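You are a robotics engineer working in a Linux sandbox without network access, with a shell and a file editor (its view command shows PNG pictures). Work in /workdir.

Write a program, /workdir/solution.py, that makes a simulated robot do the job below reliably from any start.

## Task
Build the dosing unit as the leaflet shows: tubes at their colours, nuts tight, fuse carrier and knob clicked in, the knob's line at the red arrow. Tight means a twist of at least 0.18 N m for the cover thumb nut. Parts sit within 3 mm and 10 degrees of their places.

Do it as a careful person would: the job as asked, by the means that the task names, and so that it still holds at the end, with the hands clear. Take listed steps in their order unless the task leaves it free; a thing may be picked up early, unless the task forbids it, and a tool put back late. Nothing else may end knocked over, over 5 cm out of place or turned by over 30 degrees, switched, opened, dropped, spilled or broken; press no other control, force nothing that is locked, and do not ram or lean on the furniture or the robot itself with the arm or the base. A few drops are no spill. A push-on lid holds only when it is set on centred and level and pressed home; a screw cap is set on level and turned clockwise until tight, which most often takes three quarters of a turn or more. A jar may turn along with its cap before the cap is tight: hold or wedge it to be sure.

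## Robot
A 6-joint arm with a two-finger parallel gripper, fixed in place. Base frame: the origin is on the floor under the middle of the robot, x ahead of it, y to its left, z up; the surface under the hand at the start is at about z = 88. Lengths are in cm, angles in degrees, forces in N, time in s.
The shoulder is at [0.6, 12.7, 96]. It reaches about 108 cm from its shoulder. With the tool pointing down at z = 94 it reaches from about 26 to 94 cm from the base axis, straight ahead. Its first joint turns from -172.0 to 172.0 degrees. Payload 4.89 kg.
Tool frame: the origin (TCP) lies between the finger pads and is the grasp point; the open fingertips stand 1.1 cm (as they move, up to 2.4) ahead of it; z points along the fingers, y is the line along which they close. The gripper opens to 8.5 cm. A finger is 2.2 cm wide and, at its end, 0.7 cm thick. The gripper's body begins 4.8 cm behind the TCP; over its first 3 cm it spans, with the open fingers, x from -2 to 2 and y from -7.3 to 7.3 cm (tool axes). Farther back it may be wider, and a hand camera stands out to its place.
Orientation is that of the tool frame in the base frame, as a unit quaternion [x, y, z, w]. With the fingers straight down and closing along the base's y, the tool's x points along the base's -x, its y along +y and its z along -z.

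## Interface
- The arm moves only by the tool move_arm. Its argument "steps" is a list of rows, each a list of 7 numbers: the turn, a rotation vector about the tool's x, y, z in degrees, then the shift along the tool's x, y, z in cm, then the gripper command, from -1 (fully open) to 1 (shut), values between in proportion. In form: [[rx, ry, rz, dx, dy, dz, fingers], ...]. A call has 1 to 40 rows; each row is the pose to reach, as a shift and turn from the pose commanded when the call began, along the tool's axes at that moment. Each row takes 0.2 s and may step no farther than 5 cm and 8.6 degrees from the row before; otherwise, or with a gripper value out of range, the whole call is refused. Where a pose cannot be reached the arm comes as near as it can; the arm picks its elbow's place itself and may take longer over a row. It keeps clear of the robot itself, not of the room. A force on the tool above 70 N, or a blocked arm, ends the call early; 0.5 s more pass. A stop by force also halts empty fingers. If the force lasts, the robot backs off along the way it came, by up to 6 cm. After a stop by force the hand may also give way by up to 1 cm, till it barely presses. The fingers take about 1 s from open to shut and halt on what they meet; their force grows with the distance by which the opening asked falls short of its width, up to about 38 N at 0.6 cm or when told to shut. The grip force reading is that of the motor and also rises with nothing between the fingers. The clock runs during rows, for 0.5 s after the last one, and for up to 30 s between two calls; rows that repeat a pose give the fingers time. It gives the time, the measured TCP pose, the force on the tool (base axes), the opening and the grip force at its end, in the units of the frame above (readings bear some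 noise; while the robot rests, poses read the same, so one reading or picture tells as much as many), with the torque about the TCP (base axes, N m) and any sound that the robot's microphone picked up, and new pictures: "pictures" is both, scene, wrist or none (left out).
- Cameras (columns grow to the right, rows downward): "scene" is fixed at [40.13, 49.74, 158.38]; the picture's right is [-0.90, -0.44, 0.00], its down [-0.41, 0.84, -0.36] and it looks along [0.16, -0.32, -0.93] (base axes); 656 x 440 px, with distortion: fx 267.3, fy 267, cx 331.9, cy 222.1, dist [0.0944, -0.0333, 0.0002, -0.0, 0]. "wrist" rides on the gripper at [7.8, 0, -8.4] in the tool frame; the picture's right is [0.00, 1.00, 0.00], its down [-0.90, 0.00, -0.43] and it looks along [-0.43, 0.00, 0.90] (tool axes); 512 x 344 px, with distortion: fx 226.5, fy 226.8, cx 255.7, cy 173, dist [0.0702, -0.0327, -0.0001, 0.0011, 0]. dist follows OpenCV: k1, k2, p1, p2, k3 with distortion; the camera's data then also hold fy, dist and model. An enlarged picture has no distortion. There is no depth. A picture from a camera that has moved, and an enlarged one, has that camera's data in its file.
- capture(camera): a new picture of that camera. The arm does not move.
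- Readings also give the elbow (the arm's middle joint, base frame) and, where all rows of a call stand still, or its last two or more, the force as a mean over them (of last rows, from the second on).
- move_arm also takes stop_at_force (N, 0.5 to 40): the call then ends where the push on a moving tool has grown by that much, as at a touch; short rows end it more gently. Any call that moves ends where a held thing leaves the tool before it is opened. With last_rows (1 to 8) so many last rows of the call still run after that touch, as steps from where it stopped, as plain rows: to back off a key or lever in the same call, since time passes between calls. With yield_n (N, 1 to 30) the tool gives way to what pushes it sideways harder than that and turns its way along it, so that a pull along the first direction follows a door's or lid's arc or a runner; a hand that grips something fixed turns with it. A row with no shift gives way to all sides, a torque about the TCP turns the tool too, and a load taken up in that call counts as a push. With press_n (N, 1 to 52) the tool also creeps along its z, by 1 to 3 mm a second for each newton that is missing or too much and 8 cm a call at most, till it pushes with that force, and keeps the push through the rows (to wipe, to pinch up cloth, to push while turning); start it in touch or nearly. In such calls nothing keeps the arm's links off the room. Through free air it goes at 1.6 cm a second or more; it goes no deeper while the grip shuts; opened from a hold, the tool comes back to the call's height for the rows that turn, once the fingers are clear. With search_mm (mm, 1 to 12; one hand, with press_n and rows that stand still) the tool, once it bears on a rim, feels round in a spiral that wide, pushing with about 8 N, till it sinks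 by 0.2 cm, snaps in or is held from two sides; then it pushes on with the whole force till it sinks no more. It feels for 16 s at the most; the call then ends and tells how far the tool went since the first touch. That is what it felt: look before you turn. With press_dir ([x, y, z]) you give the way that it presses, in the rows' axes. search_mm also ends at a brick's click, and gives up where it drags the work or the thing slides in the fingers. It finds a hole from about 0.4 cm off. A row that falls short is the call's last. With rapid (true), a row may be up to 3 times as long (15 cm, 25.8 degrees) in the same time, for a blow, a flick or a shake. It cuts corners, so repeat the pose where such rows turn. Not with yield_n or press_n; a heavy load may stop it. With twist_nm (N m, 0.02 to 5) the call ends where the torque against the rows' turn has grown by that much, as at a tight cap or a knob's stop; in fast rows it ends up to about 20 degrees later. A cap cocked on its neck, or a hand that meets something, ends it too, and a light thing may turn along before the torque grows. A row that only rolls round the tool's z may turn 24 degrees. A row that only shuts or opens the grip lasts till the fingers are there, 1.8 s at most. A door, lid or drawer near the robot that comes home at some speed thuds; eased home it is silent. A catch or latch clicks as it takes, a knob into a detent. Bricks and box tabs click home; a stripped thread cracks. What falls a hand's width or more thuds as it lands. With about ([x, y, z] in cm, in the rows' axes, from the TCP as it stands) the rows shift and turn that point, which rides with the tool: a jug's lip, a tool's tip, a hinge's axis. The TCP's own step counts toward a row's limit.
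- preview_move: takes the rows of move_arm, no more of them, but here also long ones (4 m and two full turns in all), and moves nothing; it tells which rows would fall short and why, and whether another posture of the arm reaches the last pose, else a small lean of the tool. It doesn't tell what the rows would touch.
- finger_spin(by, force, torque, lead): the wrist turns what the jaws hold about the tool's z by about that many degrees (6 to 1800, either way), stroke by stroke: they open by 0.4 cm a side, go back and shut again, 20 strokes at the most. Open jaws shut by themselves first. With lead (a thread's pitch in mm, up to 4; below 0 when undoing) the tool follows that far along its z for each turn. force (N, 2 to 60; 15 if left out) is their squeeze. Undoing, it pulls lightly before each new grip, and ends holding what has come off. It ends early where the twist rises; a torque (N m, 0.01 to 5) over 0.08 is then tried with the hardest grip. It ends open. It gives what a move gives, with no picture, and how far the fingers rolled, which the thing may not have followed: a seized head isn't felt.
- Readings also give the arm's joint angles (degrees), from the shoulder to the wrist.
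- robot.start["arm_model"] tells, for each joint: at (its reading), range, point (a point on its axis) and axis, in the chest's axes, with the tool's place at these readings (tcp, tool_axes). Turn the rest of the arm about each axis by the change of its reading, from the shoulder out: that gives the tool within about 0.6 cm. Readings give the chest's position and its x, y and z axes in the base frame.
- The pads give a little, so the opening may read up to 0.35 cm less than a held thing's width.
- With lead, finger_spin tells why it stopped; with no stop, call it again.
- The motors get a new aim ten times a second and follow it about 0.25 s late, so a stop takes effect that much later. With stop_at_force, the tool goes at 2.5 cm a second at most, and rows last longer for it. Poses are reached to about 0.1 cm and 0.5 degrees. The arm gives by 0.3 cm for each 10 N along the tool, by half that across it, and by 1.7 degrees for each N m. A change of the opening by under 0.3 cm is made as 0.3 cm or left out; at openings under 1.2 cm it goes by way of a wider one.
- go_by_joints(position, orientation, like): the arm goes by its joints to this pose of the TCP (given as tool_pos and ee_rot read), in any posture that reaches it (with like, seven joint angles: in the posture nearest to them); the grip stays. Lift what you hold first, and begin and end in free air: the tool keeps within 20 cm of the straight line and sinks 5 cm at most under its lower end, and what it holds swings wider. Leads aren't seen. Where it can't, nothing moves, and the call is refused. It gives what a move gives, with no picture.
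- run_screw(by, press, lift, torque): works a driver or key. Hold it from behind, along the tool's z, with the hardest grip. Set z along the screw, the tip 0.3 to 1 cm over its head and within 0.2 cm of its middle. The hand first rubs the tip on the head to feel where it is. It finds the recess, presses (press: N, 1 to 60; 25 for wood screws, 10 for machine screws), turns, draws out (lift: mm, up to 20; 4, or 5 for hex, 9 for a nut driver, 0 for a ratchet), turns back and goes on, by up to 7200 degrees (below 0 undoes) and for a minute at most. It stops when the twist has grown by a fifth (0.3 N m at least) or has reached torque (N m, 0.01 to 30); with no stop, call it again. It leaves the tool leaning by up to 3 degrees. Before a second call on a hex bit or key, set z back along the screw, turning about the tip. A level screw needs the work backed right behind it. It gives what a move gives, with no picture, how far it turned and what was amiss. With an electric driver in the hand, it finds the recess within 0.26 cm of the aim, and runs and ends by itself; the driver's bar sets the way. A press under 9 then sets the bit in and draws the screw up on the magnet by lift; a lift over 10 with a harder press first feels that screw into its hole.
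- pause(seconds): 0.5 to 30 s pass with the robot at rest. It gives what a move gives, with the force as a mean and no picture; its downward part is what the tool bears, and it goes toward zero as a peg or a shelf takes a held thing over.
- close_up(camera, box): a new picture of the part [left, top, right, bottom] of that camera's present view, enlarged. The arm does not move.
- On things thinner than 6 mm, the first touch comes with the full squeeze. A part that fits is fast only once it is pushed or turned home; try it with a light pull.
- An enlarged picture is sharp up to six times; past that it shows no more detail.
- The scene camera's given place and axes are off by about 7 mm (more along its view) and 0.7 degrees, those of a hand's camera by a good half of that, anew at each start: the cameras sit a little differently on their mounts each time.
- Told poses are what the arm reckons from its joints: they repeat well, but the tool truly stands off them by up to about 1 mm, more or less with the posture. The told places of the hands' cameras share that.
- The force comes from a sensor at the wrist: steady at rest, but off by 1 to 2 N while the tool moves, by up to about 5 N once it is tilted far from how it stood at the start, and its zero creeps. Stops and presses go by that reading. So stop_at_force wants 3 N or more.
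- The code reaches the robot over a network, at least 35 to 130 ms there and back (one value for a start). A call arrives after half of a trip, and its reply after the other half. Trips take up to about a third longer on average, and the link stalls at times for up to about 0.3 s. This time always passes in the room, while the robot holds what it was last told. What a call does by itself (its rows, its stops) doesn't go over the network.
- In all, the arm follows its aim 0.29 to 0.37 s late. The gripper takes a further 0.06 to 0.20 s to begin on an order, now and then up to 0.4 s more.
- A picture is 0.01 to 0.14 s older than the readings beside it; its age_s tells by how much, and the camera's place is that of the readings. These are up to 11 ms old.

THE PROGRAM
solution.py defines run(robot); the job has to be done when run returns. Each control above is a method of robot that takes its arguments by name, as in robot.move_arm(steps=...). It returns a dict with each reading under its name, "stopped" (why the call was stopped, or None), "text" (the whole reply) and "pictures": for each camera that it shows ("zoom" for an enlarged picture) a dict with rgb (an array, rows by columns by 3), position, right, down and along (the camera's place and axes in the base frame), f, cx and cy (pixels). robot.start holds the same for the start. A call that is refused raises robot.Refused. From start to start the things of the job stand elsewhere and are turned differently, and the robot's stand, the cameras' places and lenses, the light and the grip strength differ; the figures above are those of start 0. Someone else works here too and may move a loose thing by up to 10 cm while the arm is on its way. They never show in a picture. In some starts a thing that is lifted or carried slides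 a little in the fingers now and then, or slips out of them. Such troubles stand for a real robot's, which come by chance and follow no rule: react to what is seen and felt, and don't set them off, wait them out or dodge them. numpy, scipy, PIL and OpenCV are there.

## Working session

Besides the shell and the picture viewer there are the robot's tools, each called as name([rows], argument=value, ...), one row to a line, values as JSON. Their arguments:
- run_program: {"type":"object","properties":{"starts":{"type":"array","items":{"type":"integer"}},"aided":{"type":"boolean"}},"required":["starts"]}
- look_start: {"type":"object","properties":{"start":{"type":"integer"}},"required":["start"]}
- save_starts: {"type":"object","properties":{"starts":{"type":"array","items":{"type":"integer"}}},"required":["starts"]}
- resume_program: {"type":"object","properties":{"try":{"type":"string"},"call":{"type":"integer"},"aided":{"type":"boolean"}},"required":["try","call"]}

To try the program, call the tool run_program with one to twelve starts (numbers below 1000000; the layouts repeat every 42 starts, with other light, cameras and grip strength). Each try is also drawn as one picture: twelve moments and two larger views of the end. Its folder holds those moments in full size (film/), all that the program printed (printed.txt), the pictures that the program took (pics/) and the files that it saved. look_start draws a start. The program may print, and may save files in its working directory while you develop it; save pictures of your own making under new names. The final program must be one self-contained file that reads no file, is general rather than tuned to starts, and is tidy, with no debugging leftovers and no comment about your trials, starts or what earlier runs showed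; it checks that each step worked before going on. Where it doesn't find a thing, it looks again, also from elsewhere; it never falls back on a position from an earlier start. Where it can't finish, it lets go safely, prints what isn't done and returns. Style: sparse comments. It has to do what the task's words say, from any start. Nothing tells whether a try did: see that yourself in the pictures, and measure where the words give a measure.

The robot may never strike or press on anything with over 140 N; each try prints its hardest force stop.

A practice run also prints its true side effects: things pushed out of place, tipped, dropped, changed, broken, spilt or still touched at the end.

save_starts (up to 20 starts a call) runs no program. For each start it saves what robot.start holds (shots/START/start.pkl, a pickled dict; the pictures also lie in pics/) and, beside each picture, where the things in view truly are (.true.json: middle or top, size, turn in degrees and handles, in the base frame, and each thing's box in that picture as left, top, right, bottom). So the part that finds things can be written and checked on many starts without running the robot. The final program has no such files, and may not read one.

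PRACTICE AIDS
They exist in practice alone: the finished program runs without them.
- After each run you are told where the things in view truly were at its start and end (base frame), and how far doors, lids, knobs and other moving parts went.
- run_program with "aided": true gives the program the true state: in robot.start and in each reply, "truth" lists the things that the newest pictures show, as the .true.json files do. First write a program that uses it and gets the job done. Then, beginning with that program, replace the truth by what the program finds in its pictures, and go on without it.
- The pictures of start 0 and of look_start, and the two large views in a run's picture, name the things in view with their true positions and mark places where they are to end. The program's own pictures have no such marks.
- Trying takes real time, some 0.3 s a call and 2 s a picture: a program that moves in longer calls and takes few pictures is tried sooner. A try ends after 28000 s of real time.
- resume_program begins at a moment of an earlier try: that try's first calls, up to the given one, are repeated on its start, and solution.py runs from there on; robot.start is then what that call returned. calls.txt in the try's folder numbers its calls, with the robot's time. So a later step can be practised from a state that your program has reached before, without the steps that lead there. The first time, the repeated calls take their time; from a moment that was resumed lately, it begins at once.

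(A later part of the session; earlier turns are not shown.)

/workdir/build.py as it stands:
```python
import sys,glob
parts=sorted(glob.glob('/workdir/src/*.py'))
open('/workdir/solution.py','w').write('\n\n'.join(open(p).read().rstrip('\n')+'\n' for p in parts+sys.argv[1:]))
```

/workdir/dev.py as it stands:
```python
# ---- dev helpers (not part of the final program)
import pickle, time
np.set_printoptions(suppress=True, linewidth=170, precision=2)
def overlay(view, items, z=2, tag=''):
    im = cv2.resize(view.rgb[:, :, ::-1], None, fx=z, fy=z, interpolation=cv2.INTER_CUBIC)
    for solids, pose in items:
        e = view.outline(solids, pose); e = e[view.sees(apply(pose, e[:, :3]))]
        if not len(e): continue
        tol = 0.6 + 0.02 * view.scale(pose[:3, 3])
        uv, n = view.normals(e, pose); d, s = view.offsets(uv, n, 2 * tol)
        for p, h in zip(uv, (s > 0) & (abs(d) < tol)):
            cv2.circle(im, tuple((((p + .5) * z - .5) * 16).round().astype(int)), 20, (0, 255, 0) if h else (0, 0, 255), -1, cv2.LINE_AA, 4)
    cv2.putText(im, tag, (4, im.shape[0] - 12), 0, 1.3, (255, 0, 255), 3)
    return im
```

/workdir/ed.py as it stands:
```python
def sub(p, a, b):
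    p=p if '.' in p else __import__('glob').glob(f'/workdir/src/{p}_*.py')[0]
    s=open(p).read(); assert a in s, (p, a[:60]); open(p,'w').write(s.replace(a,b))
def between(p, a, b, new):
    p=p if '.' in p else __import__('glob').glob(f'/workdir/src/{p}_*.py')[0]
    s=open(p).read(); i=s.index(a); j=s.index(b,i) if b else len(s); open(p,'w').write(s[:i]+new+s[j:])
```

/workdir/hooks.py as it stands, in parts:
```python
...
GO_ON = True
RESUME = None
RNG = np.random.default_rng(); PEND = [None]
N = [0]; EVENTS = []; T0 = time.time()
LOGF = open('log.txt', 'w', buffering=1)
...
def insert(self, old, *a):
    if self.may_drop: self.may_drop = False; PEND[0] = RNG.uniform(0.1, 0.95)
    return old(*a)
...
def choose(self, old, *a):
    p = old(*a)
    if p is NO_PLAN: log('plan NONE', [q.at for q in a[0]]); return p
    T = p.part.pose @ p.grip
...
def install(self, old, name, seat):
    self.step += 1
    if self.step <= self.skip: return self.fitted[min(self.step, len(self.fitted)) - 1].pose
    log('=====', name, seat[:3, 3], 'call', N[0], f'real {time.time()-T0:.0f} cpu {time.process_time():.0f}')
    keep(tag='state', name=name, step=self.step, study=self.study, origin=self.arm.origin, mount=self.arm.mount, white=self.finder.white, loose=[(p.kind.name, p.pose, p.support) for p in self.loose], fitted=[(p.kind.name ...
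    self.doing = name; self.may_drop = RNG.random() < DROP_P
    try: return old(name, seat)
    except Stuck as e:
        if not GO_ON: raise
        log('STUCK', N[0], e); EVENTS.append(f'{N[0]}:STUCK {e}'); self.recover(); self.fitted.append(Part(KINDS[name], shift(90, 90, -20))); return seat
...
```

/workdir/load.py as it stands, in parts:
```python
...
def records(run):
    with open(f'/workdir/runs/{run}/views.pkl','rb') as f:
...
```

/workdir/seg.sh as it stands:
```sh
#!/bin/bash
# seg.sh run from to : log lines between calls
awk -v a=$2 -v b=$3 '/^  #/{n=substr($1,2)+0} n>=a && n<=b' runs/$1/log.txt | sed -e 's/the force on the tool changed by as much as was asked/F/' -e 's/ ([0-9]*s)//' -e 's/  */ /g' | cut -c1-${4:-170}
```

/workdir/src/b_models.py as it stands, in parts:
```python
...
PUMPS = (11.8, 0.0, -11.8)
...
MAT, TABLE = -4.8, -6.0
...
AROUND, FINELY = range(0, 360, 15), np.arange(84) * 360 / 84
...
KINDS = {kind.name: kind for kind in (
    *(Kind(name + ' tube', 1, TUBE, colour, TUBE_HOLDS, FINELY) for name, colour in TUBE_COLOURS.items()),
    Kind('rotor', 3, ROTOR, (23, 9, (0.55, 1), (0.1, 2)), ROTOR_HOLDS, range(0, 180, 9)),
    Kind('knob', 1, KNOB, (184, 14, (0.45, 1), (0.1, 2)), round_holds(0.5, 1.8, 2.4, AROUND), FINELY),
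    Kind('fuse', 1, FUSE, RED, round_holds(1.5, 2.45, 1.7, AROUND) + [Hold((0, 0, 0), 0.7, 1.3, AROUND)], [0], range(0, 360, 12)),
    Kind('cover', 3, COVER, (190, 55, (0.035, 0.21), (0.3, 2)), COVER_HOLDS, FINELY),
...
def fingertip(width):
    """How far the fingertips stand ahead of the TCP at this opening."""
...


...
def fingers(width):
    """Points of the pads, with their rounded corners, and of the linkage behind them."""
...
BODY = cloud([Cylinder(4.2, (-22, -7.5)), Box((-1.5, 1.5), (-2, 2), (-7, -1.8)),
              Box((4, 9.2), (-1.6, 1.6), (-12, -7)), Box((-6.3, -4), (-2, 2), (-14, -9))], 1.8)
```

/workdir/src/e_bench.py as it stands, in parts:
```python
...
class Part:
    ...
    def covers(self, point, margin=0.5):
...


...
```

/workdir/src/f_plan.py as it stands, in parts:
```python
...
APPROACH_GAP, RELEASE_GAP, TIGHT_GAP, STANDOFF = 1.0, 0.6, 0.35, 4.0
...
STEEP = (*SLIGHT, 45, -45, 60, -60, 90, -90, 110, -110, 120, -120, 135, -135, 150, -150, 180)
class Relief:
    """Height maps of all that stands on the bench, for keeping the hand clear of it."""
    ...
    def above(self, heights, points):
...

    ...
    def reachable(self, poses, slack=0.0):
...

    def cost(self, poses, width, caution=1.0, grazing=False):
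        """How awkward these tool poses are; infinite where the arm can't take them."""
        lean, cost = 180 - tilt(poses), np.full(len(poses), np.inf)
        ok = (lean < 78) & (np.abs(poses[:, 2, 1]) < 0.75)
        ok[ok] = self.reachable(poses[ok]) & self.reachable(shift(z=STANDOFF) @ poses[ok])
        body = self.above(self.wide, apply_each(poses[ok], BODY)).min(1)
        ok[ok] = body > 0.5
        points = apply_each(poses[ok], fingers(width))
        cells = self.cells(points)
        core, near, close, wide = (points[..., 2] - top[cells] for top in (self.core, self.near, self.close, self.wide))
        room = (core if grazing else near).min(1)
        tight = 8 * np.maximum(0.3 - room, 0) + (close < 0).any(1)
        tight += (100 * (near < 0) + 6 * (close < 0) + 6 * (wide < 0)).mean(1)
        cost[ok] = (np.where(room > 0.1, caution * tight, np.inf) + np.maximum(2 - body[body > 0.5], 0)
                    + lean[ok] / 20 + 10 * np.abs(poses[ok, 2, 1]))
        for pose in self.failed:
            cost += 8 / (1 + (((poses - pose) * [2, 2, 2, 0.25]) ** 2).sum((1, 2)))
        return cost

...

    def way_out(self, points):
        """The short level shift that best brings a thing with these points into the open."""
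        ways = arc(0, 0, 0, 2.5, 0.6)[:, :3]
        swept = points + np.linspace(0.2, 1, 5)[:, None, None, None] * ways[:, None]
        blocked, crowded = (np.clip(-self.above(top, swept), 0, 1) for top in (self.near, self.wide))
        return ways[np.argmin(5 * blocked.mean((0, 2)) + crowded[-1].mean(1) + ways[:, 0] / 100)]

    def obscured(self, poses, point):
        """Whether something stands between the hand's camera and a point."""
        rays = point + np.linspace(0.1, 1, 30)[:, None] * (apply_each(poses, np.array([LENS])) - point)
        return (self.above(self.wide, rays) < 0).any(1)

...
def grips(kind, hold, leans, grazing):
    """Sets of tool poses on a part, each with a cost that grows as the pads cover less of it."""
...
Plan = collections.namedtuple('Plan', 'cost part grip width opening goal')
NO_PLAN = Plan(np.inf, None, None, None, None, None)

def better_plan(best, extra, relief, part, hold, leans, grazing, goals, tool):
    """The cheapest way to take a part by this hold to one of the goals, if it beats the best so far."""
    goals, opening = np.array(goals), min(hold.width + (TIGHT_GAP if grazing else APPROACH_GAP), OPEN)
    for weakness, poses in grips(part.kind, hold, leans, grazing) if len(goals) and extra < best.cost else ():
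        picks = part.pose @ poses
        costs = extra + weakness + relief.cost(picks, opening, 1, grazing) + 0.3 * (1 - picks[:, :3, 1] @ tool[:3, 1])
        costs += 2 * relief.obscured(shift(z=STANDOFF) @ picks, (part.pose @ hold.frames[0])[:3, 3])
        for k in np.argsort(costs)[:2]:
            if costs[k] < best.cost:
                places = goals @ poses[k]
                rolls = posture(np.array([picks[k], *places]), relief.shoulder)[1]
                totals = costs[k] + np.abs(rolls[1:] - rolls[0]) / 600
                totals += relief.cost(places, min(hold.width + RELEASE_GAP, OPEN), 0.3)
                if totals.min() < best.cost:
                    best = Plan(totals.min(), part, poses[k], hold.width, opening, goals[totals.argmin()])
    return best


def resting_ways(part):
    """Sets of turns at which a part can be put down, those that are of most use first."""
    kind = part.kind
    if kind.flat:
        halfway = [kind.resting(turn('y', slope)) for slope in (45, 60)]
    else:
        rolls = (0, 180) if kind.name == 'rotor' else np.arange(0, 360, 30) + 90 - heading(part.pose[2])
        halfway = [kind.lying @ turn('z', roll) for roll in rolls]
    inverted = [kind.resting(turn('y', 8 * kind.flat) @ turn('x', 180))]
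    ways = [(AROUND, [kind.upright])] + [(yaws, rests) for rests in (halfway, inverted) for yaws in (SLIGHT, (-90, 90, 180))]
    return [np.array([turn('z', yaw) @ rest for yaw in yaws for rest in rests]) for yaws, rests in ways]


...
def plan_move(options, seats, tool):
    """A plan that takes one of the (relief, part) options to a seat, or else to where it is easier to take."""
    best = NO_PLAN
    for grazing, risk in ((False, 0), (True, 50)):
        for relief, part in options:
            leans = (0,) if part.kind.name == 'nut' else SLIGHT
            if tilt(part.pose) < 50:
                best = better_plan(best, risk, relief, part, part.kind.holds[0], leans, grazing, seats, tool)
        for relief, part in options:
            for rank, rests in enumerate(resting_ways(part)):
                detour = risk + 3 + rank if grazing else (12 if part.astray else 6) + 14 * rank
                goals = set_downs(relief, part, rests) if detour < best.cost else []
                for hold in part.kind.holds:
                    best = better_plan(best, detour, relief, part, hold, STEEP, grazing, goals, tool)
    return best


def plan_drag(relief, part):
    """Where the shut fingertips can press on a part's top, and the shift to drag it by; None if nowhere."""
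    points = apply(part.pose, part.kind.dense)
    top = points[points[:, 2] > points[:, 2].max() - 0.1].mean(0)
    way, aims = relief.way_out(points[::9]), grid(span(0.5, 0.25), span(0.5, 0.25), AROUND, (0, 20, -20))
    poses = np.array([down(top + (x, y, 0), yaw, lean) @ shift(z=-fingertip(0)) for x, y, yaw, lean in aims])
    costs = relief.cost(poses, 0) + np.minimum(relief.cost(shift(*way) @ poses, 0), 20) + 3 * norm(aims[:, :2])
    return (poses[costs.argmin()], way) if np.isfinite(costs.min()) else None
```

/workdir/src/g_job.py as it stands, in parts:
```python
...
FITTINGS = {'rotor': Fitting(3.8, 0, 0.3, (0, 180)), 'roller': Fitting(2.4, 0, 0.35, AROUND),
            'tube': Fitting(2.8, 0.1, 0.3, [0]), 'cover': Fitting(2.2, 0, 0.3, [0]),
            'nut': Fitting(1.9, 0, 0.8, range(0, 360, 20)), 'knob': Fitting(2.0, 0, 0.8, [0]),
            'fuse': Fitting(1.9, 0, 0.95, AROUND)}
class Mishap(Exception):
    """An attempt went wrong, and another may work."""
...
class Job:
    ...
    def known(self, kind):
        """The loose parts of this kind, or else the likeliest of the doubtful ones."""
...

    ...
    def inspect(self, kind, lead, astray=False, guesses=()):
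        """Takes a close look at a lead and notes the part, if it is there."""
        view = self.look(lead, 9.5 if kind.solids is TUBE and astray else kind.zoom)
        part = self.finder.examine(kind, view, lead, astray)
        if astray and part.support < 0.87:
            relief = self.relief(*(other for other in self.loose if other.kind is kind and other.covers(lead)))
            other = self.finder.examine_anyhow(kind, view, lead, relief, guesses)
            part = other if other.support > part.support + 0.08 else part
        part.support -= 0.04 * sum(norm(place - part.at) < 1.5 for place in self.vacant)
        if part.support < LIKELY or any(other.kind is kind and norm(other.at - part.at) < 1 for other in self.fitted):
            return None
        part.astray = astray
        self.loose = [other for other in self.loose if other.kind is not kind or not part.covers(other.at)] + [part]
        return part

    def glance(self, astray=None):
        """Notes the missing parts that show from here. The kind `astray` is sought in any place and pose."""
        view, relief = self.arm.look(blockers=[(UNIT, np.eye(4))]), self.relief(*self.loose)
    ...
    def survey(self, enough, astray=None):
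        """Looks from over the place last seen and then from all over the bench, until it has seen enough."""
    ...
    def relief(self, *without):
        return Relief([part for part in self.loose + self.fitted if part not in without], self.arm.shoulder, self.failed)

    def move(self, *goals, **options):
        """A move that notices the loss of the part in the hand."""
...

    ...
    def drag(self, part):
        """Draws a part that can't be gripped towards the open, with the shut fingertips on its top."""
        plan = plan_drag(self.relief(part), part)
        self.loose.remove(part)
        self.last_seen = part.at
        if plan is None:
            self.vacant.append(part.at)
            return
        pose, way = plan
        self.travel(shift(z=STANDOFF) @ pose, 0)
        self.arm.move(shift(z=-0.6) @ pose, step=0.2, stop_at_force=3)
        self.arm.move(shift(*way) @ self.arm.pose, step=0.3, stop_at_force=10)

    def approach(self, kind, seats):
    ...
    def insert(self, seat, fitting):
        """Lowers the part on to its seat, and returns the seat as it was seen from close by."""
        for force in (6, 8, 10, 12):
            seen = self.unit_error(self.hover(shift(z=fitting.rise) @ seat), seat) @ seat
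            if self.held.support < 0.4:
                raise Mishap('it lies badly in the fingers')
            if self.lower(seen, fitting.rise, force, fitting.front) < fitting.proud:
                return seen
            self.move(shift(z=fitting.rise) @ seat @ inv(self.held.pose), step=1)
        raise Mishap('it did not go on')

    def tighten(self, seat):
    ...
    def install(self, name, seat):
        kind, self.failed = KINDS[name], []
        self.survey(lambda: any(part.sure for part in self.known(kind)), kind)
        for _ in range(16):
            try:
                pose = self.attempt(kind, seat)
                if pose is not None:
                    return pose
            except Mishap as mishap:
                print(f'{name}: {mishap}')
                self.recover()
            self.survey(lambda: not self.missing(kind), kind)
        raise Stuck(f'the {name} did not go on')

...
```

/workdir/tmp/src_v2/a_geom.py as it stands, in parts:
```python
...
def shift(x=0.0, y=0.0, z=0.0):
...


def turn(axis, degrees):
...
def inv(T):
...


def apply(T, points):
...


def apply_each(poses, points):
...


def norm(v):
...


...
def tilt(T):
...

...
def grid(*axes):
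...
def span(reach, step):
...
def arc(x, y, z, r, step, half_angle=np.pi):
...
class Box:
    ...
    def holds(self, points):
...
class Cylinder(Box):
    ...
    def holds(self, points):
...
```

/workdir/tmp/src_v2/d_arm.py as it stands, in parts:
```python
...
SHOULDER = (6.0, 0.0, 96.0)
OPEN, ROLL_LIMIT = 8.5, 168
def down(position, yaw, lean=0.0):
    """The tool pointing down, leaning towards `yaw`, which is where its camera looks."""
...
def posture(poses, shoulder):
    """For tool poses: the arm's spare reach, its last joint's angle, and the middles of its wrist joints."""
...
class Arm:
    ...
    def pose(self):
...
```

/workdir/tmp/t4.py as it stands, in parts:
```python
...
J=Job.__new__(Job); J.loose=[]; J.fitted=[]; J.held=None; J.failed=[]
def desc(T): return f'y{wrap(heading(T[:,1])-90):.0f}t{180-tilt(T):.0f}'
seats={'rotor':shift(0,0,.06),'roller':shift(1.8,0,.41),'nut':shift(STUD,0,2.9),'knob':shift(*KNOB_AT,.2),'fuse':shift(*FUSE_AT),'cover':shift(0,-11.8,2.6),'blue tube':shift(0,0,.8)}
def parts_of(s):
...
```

View /workdir/tmp/a.png

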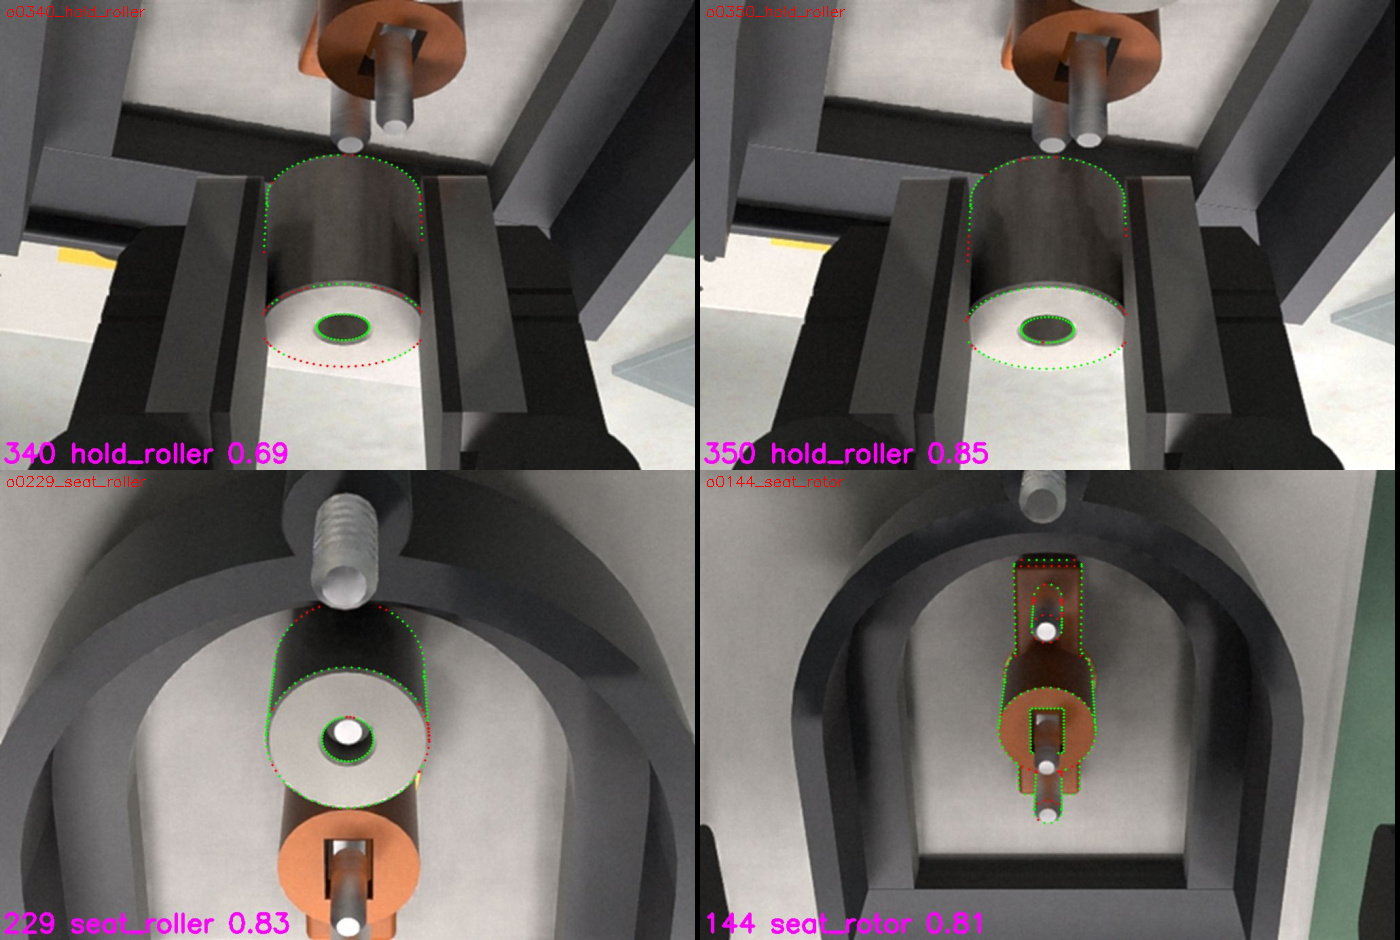

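```bash
cd /workdir && ./seg.sh 020_start8 893 930 | grep -E "^(plan|lowered|exam)" | cut -c1-150 | head -8; ./seg.sh 020_start8 1141 1165 | cut -c1-150 | head -34; echo; ./seg.sh 020_start26 195 215 | cut -c1-150 | head -30
```

```text
examine 896 pink tube [-17.4 25.5 -5. ] [-16.68 30.66 -5.96] yaw81.5 tilt0.5 0.90
plan 6.2 w1.4 [-17.45 25.57 -4.76] yaw172 lean1 tip [-5.14 0. 0.65] -> [-21. 37.14 -6. ] yaw90.0 tilt0.0
lowered 0.06
plan 12.2 w1.4 [-21. 32. -4.8] yaw-180 lean0 tip [-5.14 0. 0.65] -> [-21. 37.14 -6. ] yaw90.0 tilt0.0
examine 908 pink tube [-21. 32. -4.8] [-21.03 37.14 -5.94] yaw90.0 tilt0.8 0.83
plan 12.3 w1.4 [-21.04 32. -4.69] yaw180 lean1 tip [-5.14 0. 0.65] -> [-21. 37.14 -6. ] yaw90.0 tilt0.0
lowered 0.18
plan 12.2 w1.4 [-21. 32. -4.8] yaw-180 lean0 tip [-5.14 0. 0.65] -> [-21. 37.14 -6. ] yaw90.0 tilt0.0
 #1142 t2014 steps=14 [ 18.33 -36.06 5.86] y120 l20 j-149 F[-2.4, -0.3, 0.6] M0.04 w0.0 g29.6 
 #1143 t2016 steps=2 stop_a=10 [ 18.9 -36.21 2.97] y120 l20 j-148 F[-2.3, 0.0, 1.0] M0.03 w0.0 g29.4 
 #1144 t2021 steps=23 stop_a=3 [ 18.89 -36.17 -0.65] y120 l20 j-148 F[-2.0, 0.1, 2.1] M0.03 w0.0 g29.3 stopped in row 21: F
 #1145 t2024 steps=9 stop_a=10 [ 18.31 -33.76 -0.67] y120 l20 j-147 F[-1.2, -0.3, 0.5] M0.03 w0.0 g29.2 
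MISHAP 1145 there was no room to take it
 #1146 t2025 steps=3 [ 18.32 -33.77 -0.65] y120 l20 j-147 F[-1.2, -0.5, 0.2] M0.04 w0.6 g0.0 
 #1147 t2026 steps=3 [ 18.41 -33.83 3.35] y120 l20 j-147 F[-1.9, 0.0, 0.6] M0.0 w0.6 g0.0 
 #1148 t2032 steps=22 [ 8.55 -31.33 12.02] y0 l0 j-31 F[-0.4, 0.0, 0.1] M0.0 w8.51 g0.1 
glance 1149 ['cover']
examine 1150 cover [ 14. -48.8 -2.3] 0.00
anyhow 1150 cover 0.00
examine 1151 cover [ 20.3 -33.8 -5.7] [ 19.74 -34.48 -5.05] yaw104.1 tilt12.8 0.81
anyhow 1151 cover [ 19.54 -34.5 -4.94] yaw103.9 tilt11.2 0.62
plan NONE [array([ 19.64, -33.8 , -4.72])]
 #1152 t2076 steps=24 [ 18.81 -36.4 3. ] y135 l20 j-164 F[-1.2, -0.1, 0.0] M-0.01 w0.0 g32.6 
 #1153 t2081 steps=24 stop_a=3 [ 18.84 -36.42 -0.63] y135 l20 j-164 F[-2.1, 0.5, 2.0] M-0.02 w0.0 g31.4 stopped in row 21: F
 #1154 t2084 steps=9 stop_a=10 [ 18.25 -33.94 -0.56] y135 l20 j-163 F[-1.5, 0.2, 1.5] M-0.02 w0.0 g33.4 
MISHAP 1154 there was no room to take it
 #1155 t2085 steps=3 [ 18.15 -34. -0.58] y135 l20 j-163 F[-2.1, 0.3, 1.7] M-0.03 w0.6 g0.0 
 #1156 t2086 steps=3 [ 18.12 -33.98 3.44] y135 l20 j-163 F[-1.3, 0.9, 0.5] M-0.06 w0.6 g0.0 
 #1157 t2093 steps=24 [ 8.51 -31.35 12.01] y0 l0 j-30 F[-0.3, 0.0, 0.8] M0.0 w8.51 g0.1 
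glance 1158 ['cover']
examine 1159 cover [ 13.8 -48.9 -2.3] 0.00
anyhow 1159 cover [ 11.47 -47.08 2.04] yaw155.7 tilt101.9 0.45
examine 1160 cover [ 20.2 -33.9 -5.7] [ 19.73 -34.49 -5.05] yaw104.1 tilt12.8 0.84
anyhow 1160 cover [ 19.73 -34.49 -5.05] yaw104.1 tilt12.8 0.84
plan NONE [array([ 19.62, -33.81, -4.72])]
 #1161 t2135 steps=22 [ 19. -36.23 2.97] y120 l20 j-148 F[-1.8, 0.0, 0.4] M0.01 w0.0 g31.6 
 #1162 t2140 steps=23 stop_a=3 [ 18.96 -36.29 -0.59] y120 l20 j-148 F[-2.2, 0.4, 2.1] M0.01 w0.0 g31.2 stopped in row 20: F
 #1163 t2142 steps=9 stop_a=10 [ 18.36 -33.79 -0.62] y120 l20 j-147 F[-1.4, -0.2, 0.8] M0.0 w0.0 g31.0 
MISHAP 1163 there was no room to take it
 #1164 t2144 steps=3 [ 18.34 -33.82 -0.61] y120 l20 j-147 F[-1.1, -0.2, 0.6] M-0.02 w0.6 g0.2 
 #1165 t2145 steps=3 [ 18.34 -33.81 3.37] y120 l20 j-147 F[-1.9, 0.0, 0.1] M-0.03 w0.6 g0.1 

 #195 t351 steps=10 [ 8.39 14.28 8.27] y-179 l10 j167 F[-0.7, -0.8, 0.5] M0.0 w4.8 g0.0 
 #196 t355 steps=3 stop_a=10 [ 8.35 14.27 2.34] y-179 l10 j167 F[-0.3, -0.8, 0.6] M0.0 w4.8 g0.0 
examine 197 roller [ 8. 14.3 -3.6] [ 8. 14.35 -4.81] yaw1.3 tilt0.0 0.99
plan 1.4 w1.78 [ 8. 14.35 -3.58] yaw-179 lean10 tip [-0.1 0. 0.69] -> [ -1.8 -11.8 0.41] yaw0.0 tilt0.0
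 #198 t357 steps=4 stop_a=10 [ 8.38 14.35 2.27] y-179 l10 j166 F[-0.5, -0.7, 0.1] M0.0 w2.8 g0.1 
 #199 t359 steps=1 stop_a=8 [ 8.34 14.38 -1.73] y-179 l10 j166 F[-0.1, -1.1, 0.6] M0.0 w2.8 g0.1 
 #200 t361 steps=3 [ 8.33 14.37 -1.72] y-179 l10 j166 F[-0.7, -0.8, 0.8] M0.0 w0.0 g23.1 
MISHAP 200 the fingers did not close on it
 #201 t363 steps=3 [ 8.33 14.37 -1.73] y-179 l10 j166 F[-0.4, -0.9, 0.6] M-0.01 w0.61 g0.0 
 #202 t364 steps=3 [ 8.32 14.36 2.3 ] y-179 l10 j166 F[-0.2, -1.2, -0.2] M-0.02 w0.61 g0.0 
plan 3.6 w1.78 [ 8. 14.35 -3.58] yaw1 lean20 tip [-0.19 0. 0.72] -> [ -1.8 -11.8 0.41] yaw180.0 tilt0.0
 #203 t372 steps=33 [ 8.63 14.39 7.16] y1 l20 j-13 F[-0.4, -0.9, 0.0] M-0.02 w4.72 g0.0 
 #204 t375 steps=3 stop_a=10 [ 8.63 14.38 2.22] y1 l20 j-13 F[-0.5, -0.9, 0.0] M0.0 w4.72 g0.0 
examine 205 roller [ 8. 14.3 -3.6] 0.00
MISHAP 205 it is no longer there
 #206 t377 steps=3 [ 8.62 14.38 2.22] y1 l20 j-13 F[-0.5, -1.0, -0.1] M-0.01 w5.31 g0.0 
 #207 t378 steps=3 [ 8.66 14.37 6.19] y1 l20 j-13 F[0.0, -0.5, -0.4] M-0.01 w5.31 g0.1 
 #208 t380 steps=6 [ 8.03 14.39 12.03] y-0 l0 j-14 F[0.1, -0.8, -0.9] M-0.01 w8.51 g0.1 
glance 209 ['roller']
examine 210 roller [14. 15.2 -3.6] [14.13 15.17 -4.83] yaw3.6 tilt0.0 0.99
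plan 0.7 w1.78 [14.12 15.17 -3.59] yaw-11 lean0 tip [ 0. -0. 0.69] -> [ -1.8 -11.8 0.41] yaw15.0 tilt0.0
 #211 t384 steps=6 [14.19 15.16 2.26] y-11 l0 j-1 F[-0.8, -1.0, 0.3] M0.01 w4.83 g0.1 
examine 212 roller [14.1 15.2 -3.6] [14.13 15.16 -4.83] yaw2.9 tilt0.0 0.98
plan 0.7 w1.78 [14.13 15.16 -3.59] yaw-12 lean0 tip [ 0. -0. 0.69] -> [ -1.8 -11.8 0.41] yaw15.0 tilt0.0
 #213 t386 steps=4 stop_a=10 [14.17 15.15 2.25] y-12 l0 j-0 F[-0.9, -0.8, 0.3] M0.02 w2.85 g0.1 
 #214 t389 steps=1 stop_a=8 [14.15 15.16 -1.76] y-12 l0 j-0 F[-0.6, -0.4, 0.5] M0.03 w2.85 g0.0 
 #215 t390 steps=3 [14.17 15.16 -1.73] y-12 l0 j-0 F[-0.7, -0.8, -0.1] M0.01 w1.68 g28.9 
```

```bash
cd /workdir && export OMP_NUM_THREADS=1 OPENBLAS_NUM_THREADS=1; cat > tmp/t9.py <<'EOF'
exec(open('/workdir/tmp/t4.py').read().split("if __name__")[0])
U,_=parts_of(8); J.arm=types.SimpleNamespace(shoulder=apply(inv(U),SHOULDER),pose=down((0,0,12),0),origin=U)
for r in records('020_start8'):
    if r['tag']=='state' and r['name']=='pink tube':
        print([(n,p[:3,3].round(1),round(s,2)) for n,p,s in r['loose'] if n=='roller'])
        J.fitted=[Part(KINDS[n],p) for n,p in r['fitted']]
        for keep in (0,.79):
            J.loose=[Part(KINDS[n],p,s) for n,p,s in r['loose'] if n!='roller' or s>keep]
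            p=J.choose(J.known(KINDS['pink tube']),[shift(0,0,.8)]); print(keep,p.cost,p.goal[:3,3])
        J.loose=[];J.fitted=[]
    if r['tag'].startswith('ex_cover') and float(r['tag'].split()[-1])>.7 and r['pose'][0,3]>17 and r['n']<1200:
        part=Part(KINDS['cover'],r['pose']); t=time.time()
        p=J.choose([part],[seats['cover']])
        print(r['n'],part.at,'NONE' if p is NO_PLAN else f'w{p.width} c{p.cost:.1f} {desc(part.pose@p.grip)}',time.time()-t)
k=part.kind; rel=J.relief()
for h in k.holds[:2]:
  for lean in (0,10,-10,20,-20,30,-30,45,-45,60,-60):
    for f in h.frames:
        T=part.pose@f@down((0,0,0),0,lean)@shift(0,0,.4-fingertip(h.width))
        sp,roll,j=posture(T,rel.shoulder)
        P=apply(T,fingers(h.width+1)); a=rel.above(rel.near,P); B=apply(T,BODY); b=rel.above(rel.wide,B)
        if sp>-3: print(h.width,desc(T),f'spare{sp:.1f} roll{roll:.0f} reach{rel.reachable(T)} fing{a.min():.1f}',P[a.argmin()].round(1),f'body{b.min():.1f}',B[b.argmin()].round(1))
EOF
python3 tmp/t9.py
```

```text
85 [ 19.6  -33.8   -4.73] w1.2 c17.0 y-166t48 2.665463447570801
[('roller', array([ 20.7, -37.1,  -5.5]), np.float64(0.64)), ('roller', array([-6.1, -8.7,  1.8]), np.float64(0.6)), ('roller', array([ -4.5, -15. ,   0.9]), np.float64(0.6)), ('roller', array([-4.5,  3. ,  0.9]), np.float64(0.55)), ('roller', array([-6.3, -3.7,  1.7]), np.float64(0.6)), ('roller', array([18.3, -2.3, -3.4]), np.float64(0.61)), ('roller', array([ 4.1, -0.9,  1.6]), np.float64(0.64)), ('roller', array([ 4.2, -8.4,  0. ]), np.float64(0.57)), ('roller', array([ -8.2, -52.9,  -5.1]), np.float64(0.58)), ('roller', array([ -2.9, -14.5,   2.7]), np.float64(0.62)), ('roller', array([-7.1, -1.1,  0.9]), np.float64(0.62)), ('roller', array([  2.8, -11.2,   0.9]), np.float64(0.69)),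 ('roller', array([-0.8,  5. ,  1.9]), np.float64(0.56)), ('roller', array([-7.2,  1.5,  0.9]), np.float64(0.62)), ('roller', array([-21.,   0.,  -6.]), 1.0)]
0 6.419222917441027 [-21.    37.14  -6.  ]
0.79 0.5586357122911518 [0.  0.  0.8]
1151 [ 19.64 -33.8   -4.72] w1.2 c62.5 y-166t48 18.72330594062805
1160 [ 19.62 -33.81  -4.72] w1.2 c62.5 y-166t48 12.666764259338379
1169 [ 19.63 -33.8   -4.74] w1.2 c62.4 y-166t48 9.670291900634766
1178 [ 19.66 -33.79  -4.71] w1.2 c62.5 y-166t48 12.51199197769165
1187 [ 19.64 -33.8   -4.75] w1.2 c62.5 y-166t48 12.155837774276733
1196 [ 19.63 -33.78  -4.73] w1.2 c62.5 y-166t48 18.450162410736084
1.2 y14t18 spare-0.3 roll-46 reachFalse fing-3.2 [ 18.8 -42.7   1.1] body3.9 [ 18.6 -39.4  -0.9]
1.2 y-166t18 spare-0.3 roll134 reachFalse fing-3.2 [ 18.8 -42.7   1.1] body3.9 [ 18.6 -39.4  -0.9]
1.2 y14t33 spare4.9 roll-45 reachTrue fing-3.4 [ 18.7 -42.8   0.9] body3.1 [ 17.9 -39.5  -1.7]
1.2 y-166t33 spare4.9 roll135 reachTrue fing-3.4 [ 18.7 -42.8   0.9] body3.1 [ 17.9 -39.5  -1.7]
1.2 y14t48 spare8.8 roll-41 reachTrue fing-3.4 [ 18.4 -42.8   0.9] body0.1 [  8.1 -39.8  -4.7]
1.2 y-166t48 spare8.8 roll139 reachTrue fing-3.4 [ 18.4 -42.8   0.9] body2.2 [ 17.4 -39.6  -2.6]
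3 y-75t43 spare0.6 roll44 reachFalse fing0.4 [ 18.3 -36.6  -4.4] body-3.1 [ 21.9 -26.8   1.9]
3 y105t43 spare0.6 roll-136 reachFalse fing0.4 [ 18.3 -36.6  -4.4] body-3.1 [ 21.9 -26.8   1.9]
3 y-75t57 spare3.0 roll35 reachTrue fing-1.3 [ 25.3 -27.   -1.8] body-3.6 [ 18.8 -25.2  -5.6]
3 y105t57 spare3.0 roll-145 reachTrue fing-1.3 [ 25.3 -27.   -1.8] body-2.1 [ 21.9 -25.9   2.9]
```

```bash
cd /workdir && export OMP_NUM_THREADS=1 OPENBLAS_NUM_THREADS=1; cat > tmp/e1.py <<'EOF'
from ed import *
sub('f','''    def cost(self, poses, width, caution=1.0, grazing=False):
        """How awkward these tool poses are; infinite where the arm can't take them."""''','''    def cost(self, poses, width, gap=0.0, caution=1.0, grazing=False):
        """How awkward these tool poses are for fingers that open by a gap; infinite where the arm can't take them."""''')
sub('f',"points = apply_each(poses[ok], fingers(width))","points = apply_each(poses[ok], np.vstack([fingers(width), fingers(min(width + gap, OPEN))]))")
between('f','    def way_out(self, points):','    def obscured(','''    def blocked(self, points, way):
        """The share of a thing's points that run into others as it is shifted."""
        return np.clip(-self.above(self.near, points + np.linspace(way / 5, way, 5)[:, None]), 0, 1).mean()

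''')
sub('f',"NO_PLAN = Plan(np.inf,","NO_PLAN = Plan(75,")
between('f','    goals, opening = np.array(goals), min(','def resting_ways','''    goals, gap = np.array(goals), TIGHT_GAP if grazing else APPROACH_GAP
    for weakness, poses in grips(part.kind, hold, leans, grazing) if len(goals) and extra < best.cost else ():
        picks = part.pose @ poses
        costs = extra + weakness + relief.cost(picks, hold.width, gap, 1, grazing)
        costs += 0.3 * (1 - picks[:, :3, 1] @ tool[:3, 1])
        costs += 2 * relief.obscured(shift(z=STANDOFF) @ picks, (part.pose @ hold.frames[0])[:3, 3])
        for k in np.argsort(costs)[:2]:
            if costs[k] < best.cost:
                places = goals @ poses[k]
                rolls = posture(np.array([picks[k], *places]), relief.shoulder)[1]
                totals = costs[k] + np.abs(rolls[1:] - rolls[0]) / 600 + relief.cost(places, hold.width, RELEASE_GAP, 0.3)
                if totals.min() < best.cost:
                    best = Plan(totals.min(), part, poses[k], hold.width, min(hold.width + gap, OPEN), goals[totals.argmin()])
    return best


''')
sub('f',"(12 if part.astray else 6) + 14 * rank","(12 if part.astray else 6) + 13 * rank")
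between('f','def plan_drag(',None,'''def plan_drag(relief, part):
    """Where the shut fingertips can press on a part's top, and the shift that frees it best; None if nowhere."""
    points = apply(part.pose, part.kind.dense)

    def trouble(way):
        moved, best = Part(part.kind, shift(*way) @ part.pose), NO_PLAN
        for hold in part.kind.holds:
            best = better_plan(best, 0, relief, moved, hold, STEEP, False, [moved.pose], moved.pose)
        return min(best.cost, 25) + 150 * relief.blocked(points[::9], way)

    way = min(arc(0, 0, 0, 2.5, 1.3)[:, :3], key=trouble)
    top = points[points[:, 2] > points[:, 2].max() - 0.3].mean(0)
    aims = grid(span(0.5, 0.25), span(0.5, 0.25), AROUND, span(30, 15))
    poses = np.array([down(top + (x, y, 0.15), yaw, lean) @ shift(z=-fingertip(0)) for x, y, yaw, lean in aims])
    costs = relief.cost(poses, 0) + np.minimum(relief.cost(shift(*way) @ poses, 0), 20) + 3 * norm(aims[:, :2])
    return (poses[costs.argmin()], way) if np.isfinite(costs.min()) else None
''')
sub('g','''        part.astray = astray
        self.loose = [other for other in self.loose if other.kind is not kind or not part.covers(other.at)] + [part]
        return part
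''','''        part.astray = astray
        same = [other for other in self.loose if other.kind is kind and part.covers(other.at)]
        part = max([part] + same, key=lambda other: other.support)
        self.loose = [other for other in self.loose if other not in same] + [part]
        return part
''')
sub('g',"        return Relief([part for part in self.loose + self.fitted if part not in without], self.arm.shoulder, self.failed)",
"""        parts = [part for part in self.loose + self.fitted if part.sure and part not in without]
        return Relief(parts, self.arm.shoulder, self.failed)""")
sub('g',"        self.arm.move(shift(*way) @ self.arm.pose, step=0.3, stop_at_force=10)\n",
"""        pressing = dict(press_n=5, press_dir=(-pose[2, :3]).tolist())
        self.arm.move(rest=4, **pressing)
        self.arm.move(shift(*way) @ self.arm.pose, step=0.2, stop_at_force=15, **pressing)
""")
sub('g',"""            self.move(shift(z=fitting.rise) @ seat @ inv(self.held.pose), step=1)
        raise Mishap('it did not go on')""","""            self.move(shift(z=fitting.rise) @ seat @ inv(self.held.pose), step=1)
        self.failed.append(seat @ inv(self.held.pose))
        raise Mishap('it did not go on')""")
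sub('g',"""        self.survey(lambda: any(part.sure for part in self.known(kind)), kind)
        for _ in range(16):""","""        for astray in (None, kind):
            self.survey(lambda: any(part.sure for part in self.known(kind)), astray)
        for _ in range(16):""")
EOF
python3 -c "import sys; sys.path.insert(0,'.'); exec(open('tmp/e1.py').read())"; cat > tmp/t9.py <<'EOF'
exec(open('/workdir/tmp/t4.py').read().split("if __name__")[0])
U,_=parts_of(8); J.arm=types.SimpleNamespace(shoulder=apply(inv(U),SHOULDER),pose=down((0,0,12),0),origin=U)
def show(tag,part,seat):
    t=time.time(); p=J.choose([part],[seat@turn('z',a) for a in FITTINGS[part.kind.name.split()[-1]].turns]); t1=time.time()
    d=plan_drag(J.relief(),part)
    print(tag,part.at,'NONE' if p is NO_PLAN else f'w{p.width} c{p.cost:.1f} {desc(part.pose@p.grip)} T{tilt(p.goal):.0f}',f'{t1-t:.0f}s', d and (desc(d[0]),d[1].round(1)),f'{time.time()-t1:.0f}s')
for r in records('020_start8'):
    if r['tag'].startswith('ex_cover') and r['n'] in (85,1151): show(r['n'],Part(KINDS['cover'],r['pose']),seats['cover'])
J.fitted=[Part(KINDS['rotor'],shift(0,y,.06)) for y in PUMPS]; k=KINDS['roller']
for tag,P in (('up',shift(.05,1.9,0)),('up2',shift(-3.4,1.5,0)),('up3',shift(-1.5,1.7,0)),('ly',shift(-.1,13.55,0)@turn('z',90)@k.lying),('lx',shift(-.1,13.65,0)@k.lying),('lx2',shift(-3.4,11,0)@turn('z',80)@k.lying),('betw',shift(-1,5.5,0)@turn('z',20)@k.lying),('behind',shift(6.7,3,MAT)@turn('z',90)@k.lying),('behind up',shift(6.7,3,MAT)),('front',shift(-12.9,3,TABLE)@turn('z',90)@k.lying)):
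    show(tag,Part(k,P),seats['roller'])
EOF
(python3 tmp/t9.py > tmp/o9.txt 2>&1 & python3 tmp/t2.py 50 > tmp/o50.txt 2>&1; wait); cat tmp/o9.txt; grep -v "roller flip" tmp/o50.txt | cut -c1-150
```

```text
85 [ 19.6  -33.8   -4.73] w1.2 c17.0 y-166t48 T0 2s ('y0t30', array([-0.6,  2.4,  0. ])) 12s
1151 [ 19.64 -33.8   -4.72] w1.2 c62.4 y-166t48 T0 15s ('y0t30', array([-0.6,  2.4,  0. ])) 7s
up [0.05 1.9  1.23] w1.78 c6.2 y-105t0 T0 2s ('y0t0', array([-2.4, -0.6,  0. ])) 20s
up2 [-3.4   1.5   1.23] w1.78 c4.1 y-75t0 T0 1s ('y135t0', array([ 0.6, -2.4,  0. ])) 17s
up3 [-1.5   1.7   1.23] w1.78 c5.5 y-75t0 T0 1s ('y75t0', array([-1.8, -1.8,  0. ])) 22s
ly [-0.1  13.55  0.9 ] w1.78 c28.8 y-90t30 T90 2s ('y0t0', array([-2.4, -0.6,  0. ])) 17s
lx [-0.1  13.65  0.9 ] w1.67 c61.0 y90t0 T90 23s ('y0t0', array([-2.4,  0.6,  0. ])) 12s
lx2 [-3.4 11.   0.9] w1.78 c31.7 y80t15 T90 2s ('y135t0', array([ 2.4, -0.6,  0. ])) 13s
betw [-1.   5.5  0.9] w1.67 c58.9 y110t0 T90 29s ('y90t0', array([2.4, 0.6, 0. ])) 20s
behind [ 6.7  3.  -3.9] NONE 17s ('y0t15', array([2.4, 0.6, 0. ])) 18s
behind up [ 6.7   3.   -3.56] w1.78 c13.3 y0t20 T0 2s ('y0t15', array([2.4, 0.6, 0. ])) 17s
front [-12.9   3.   -5.1] NONE 17s ('y0t15', array([-1.8, -1.8,  0. ])) 14s
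rotor up w1.6 c1 y50t0>y0t0 T0 1s
rotor side w2 c20 y-130t0>y60t0 T90 6s | w4.1 c20 y-30t45>y-75t45 T0 2s | w1.6 c1 y15t0>y0t0 T0 0s
rotor flip w4.8 c45 y-40t0>y-60t0 T180 6s | w4.8 c31 y120t60>y-160t30 T90 3s | w4.1 c21 y20t30>y90t60 T0 2s | w1.6 c1 y0t0>y0t0 T0 0s
roller up w1.78 c1 y-10t0>y0t0 T0 0s
roller side w1.67 c21 y-130t7>y60t7 T90 3s | w1.78 c22 y-30t31>y90t60 T0 2s | w1.78 c1 y15t0>y0t0 T0 1s
nut up w2.5 c1 y-10t0>y-20t0 T0 0s
nut side w1.4 c21 y-130t7>y60t7 T90 7s | w2.5 c21 y-30t31>y90t60 T0 4s | w2.5 c1 y10t0>y-20t0 T0 0s
nut flip w2.5 c48 y-10t0>y-30t0 T180 4s | w2.5 c54 y-10t0>y-10t0 T180 7s | w2.5 c54 y-10t0>y-10t0 T180 7s | w2.5 c54 y-10t0>y-10t0 T180 7s | w2.5 c54 
knob up w2.4 c0 y-10t0>y-60t0 T0 1s
knob side w1.8 c21 y-130t7>y60t7 T90 4s | w2.4 c20 y-30t31>y90t60 T0 3s | w2.4 c0 y-0t0>y-30t0 T0 1s
knob flip w2.4 c30 y80t45>y150t45 T90 2s | w2.4 c17 y-30t30>y90t60 T0 2s | w2.4 c0 y-0t0>y-120t0 T0 1s
fuse up w1.7 c0 y5t0>y0t0 T0 1s
fuse side w2.45 c21 y-130t8>y60t8 T90 5s | w1.7 c20 y-30t31>y90t60 T0 3s | w1.7 c0 y-0t0>y-30t0 T0 1s
fuse flip w1.3 c26 y80t45>y150t45 T90 4s | w1.7 c18 y-30t30>y-75t60 T0 2s | w1.7 c0 y0t0>y-15t0 T0 1s
cover up w1.2 c0 y-40t0>y-90t0 T0 0s
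cover flip w8.4 c34 y50t34>y160t75 T60 3s | w1.2 c1 y-90t0>y-90t0 T0 0s
blue tube up w1.4 c0 y-40t0>y-90t0 T0 0s
blue tube flip w7.98 c31 y50t39>y160t75 T60 5s | w1.4 c1 y90t0>y90t0 T0 0s
```

```bash
cd /workdir && python3 - <<'EOF'
import sys; sys.path.insert(0,'.')
from ed import *
sub('hooks.py',"    self.step += 1\n","    self.step += 1\n    if SPECIAL(self):\n        globals()['NO_PLAN'] = NO_PLAN._replace(cost=16.5); globals()['DROP_P'] = 0\n        if name != 'cover': return seat\n")
sub('hooks.py',"RESUME = None\n","RESUME = None\nSPECIAL = lambda job: norm(job.arm.origin[:2, 3] - (54.1, 49.8)) < 0.5\n")
EOF
sed -i 's/^DROP_P = .*/DROP_P = 0.17/' hooks.py && python3 build.py dev.py hooks.py; for r in runs/016_start* runs/014_start* runs/012_start*; do tail -1 $r/log.txt | grep -o "real.*"; done; df -h /workdir | tail -1
```

```text
real 3721 cpu 918
real 3760 cpu 1058
real 1367 cpu 188
real 2753 cpu 647
real 1344 cpu 170
real 1089 cpu 117
real 866 cpu 143
real 1020 cpu 102
/dev/vda        252G  4.5G   77G   6% /tail: cannot open 'runs/012_start19/log.txt' for reading: No such file or directory
tail: cannot open 'runs/012_start39/log.txt' for reading: No such file or directory
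tail: cannot open 'runs/012_start44/log.txt' for reading: No such file or directory
tail: cannot open 'runs/012_start46/log.txt' for reading: No such file or directory
tail: cannot open 'runs/012_start52/log.txt' for reading: No such file or directory
tail: cannot open 'runs/012_start54/log.txt' for reading: No such file or directory
tail: cannot open 'runs/012_start65/log.txt' for reading: No such file or directory
tail: cannot open 'runs/012_start76/log.txt' for reading: No such file or directory
```

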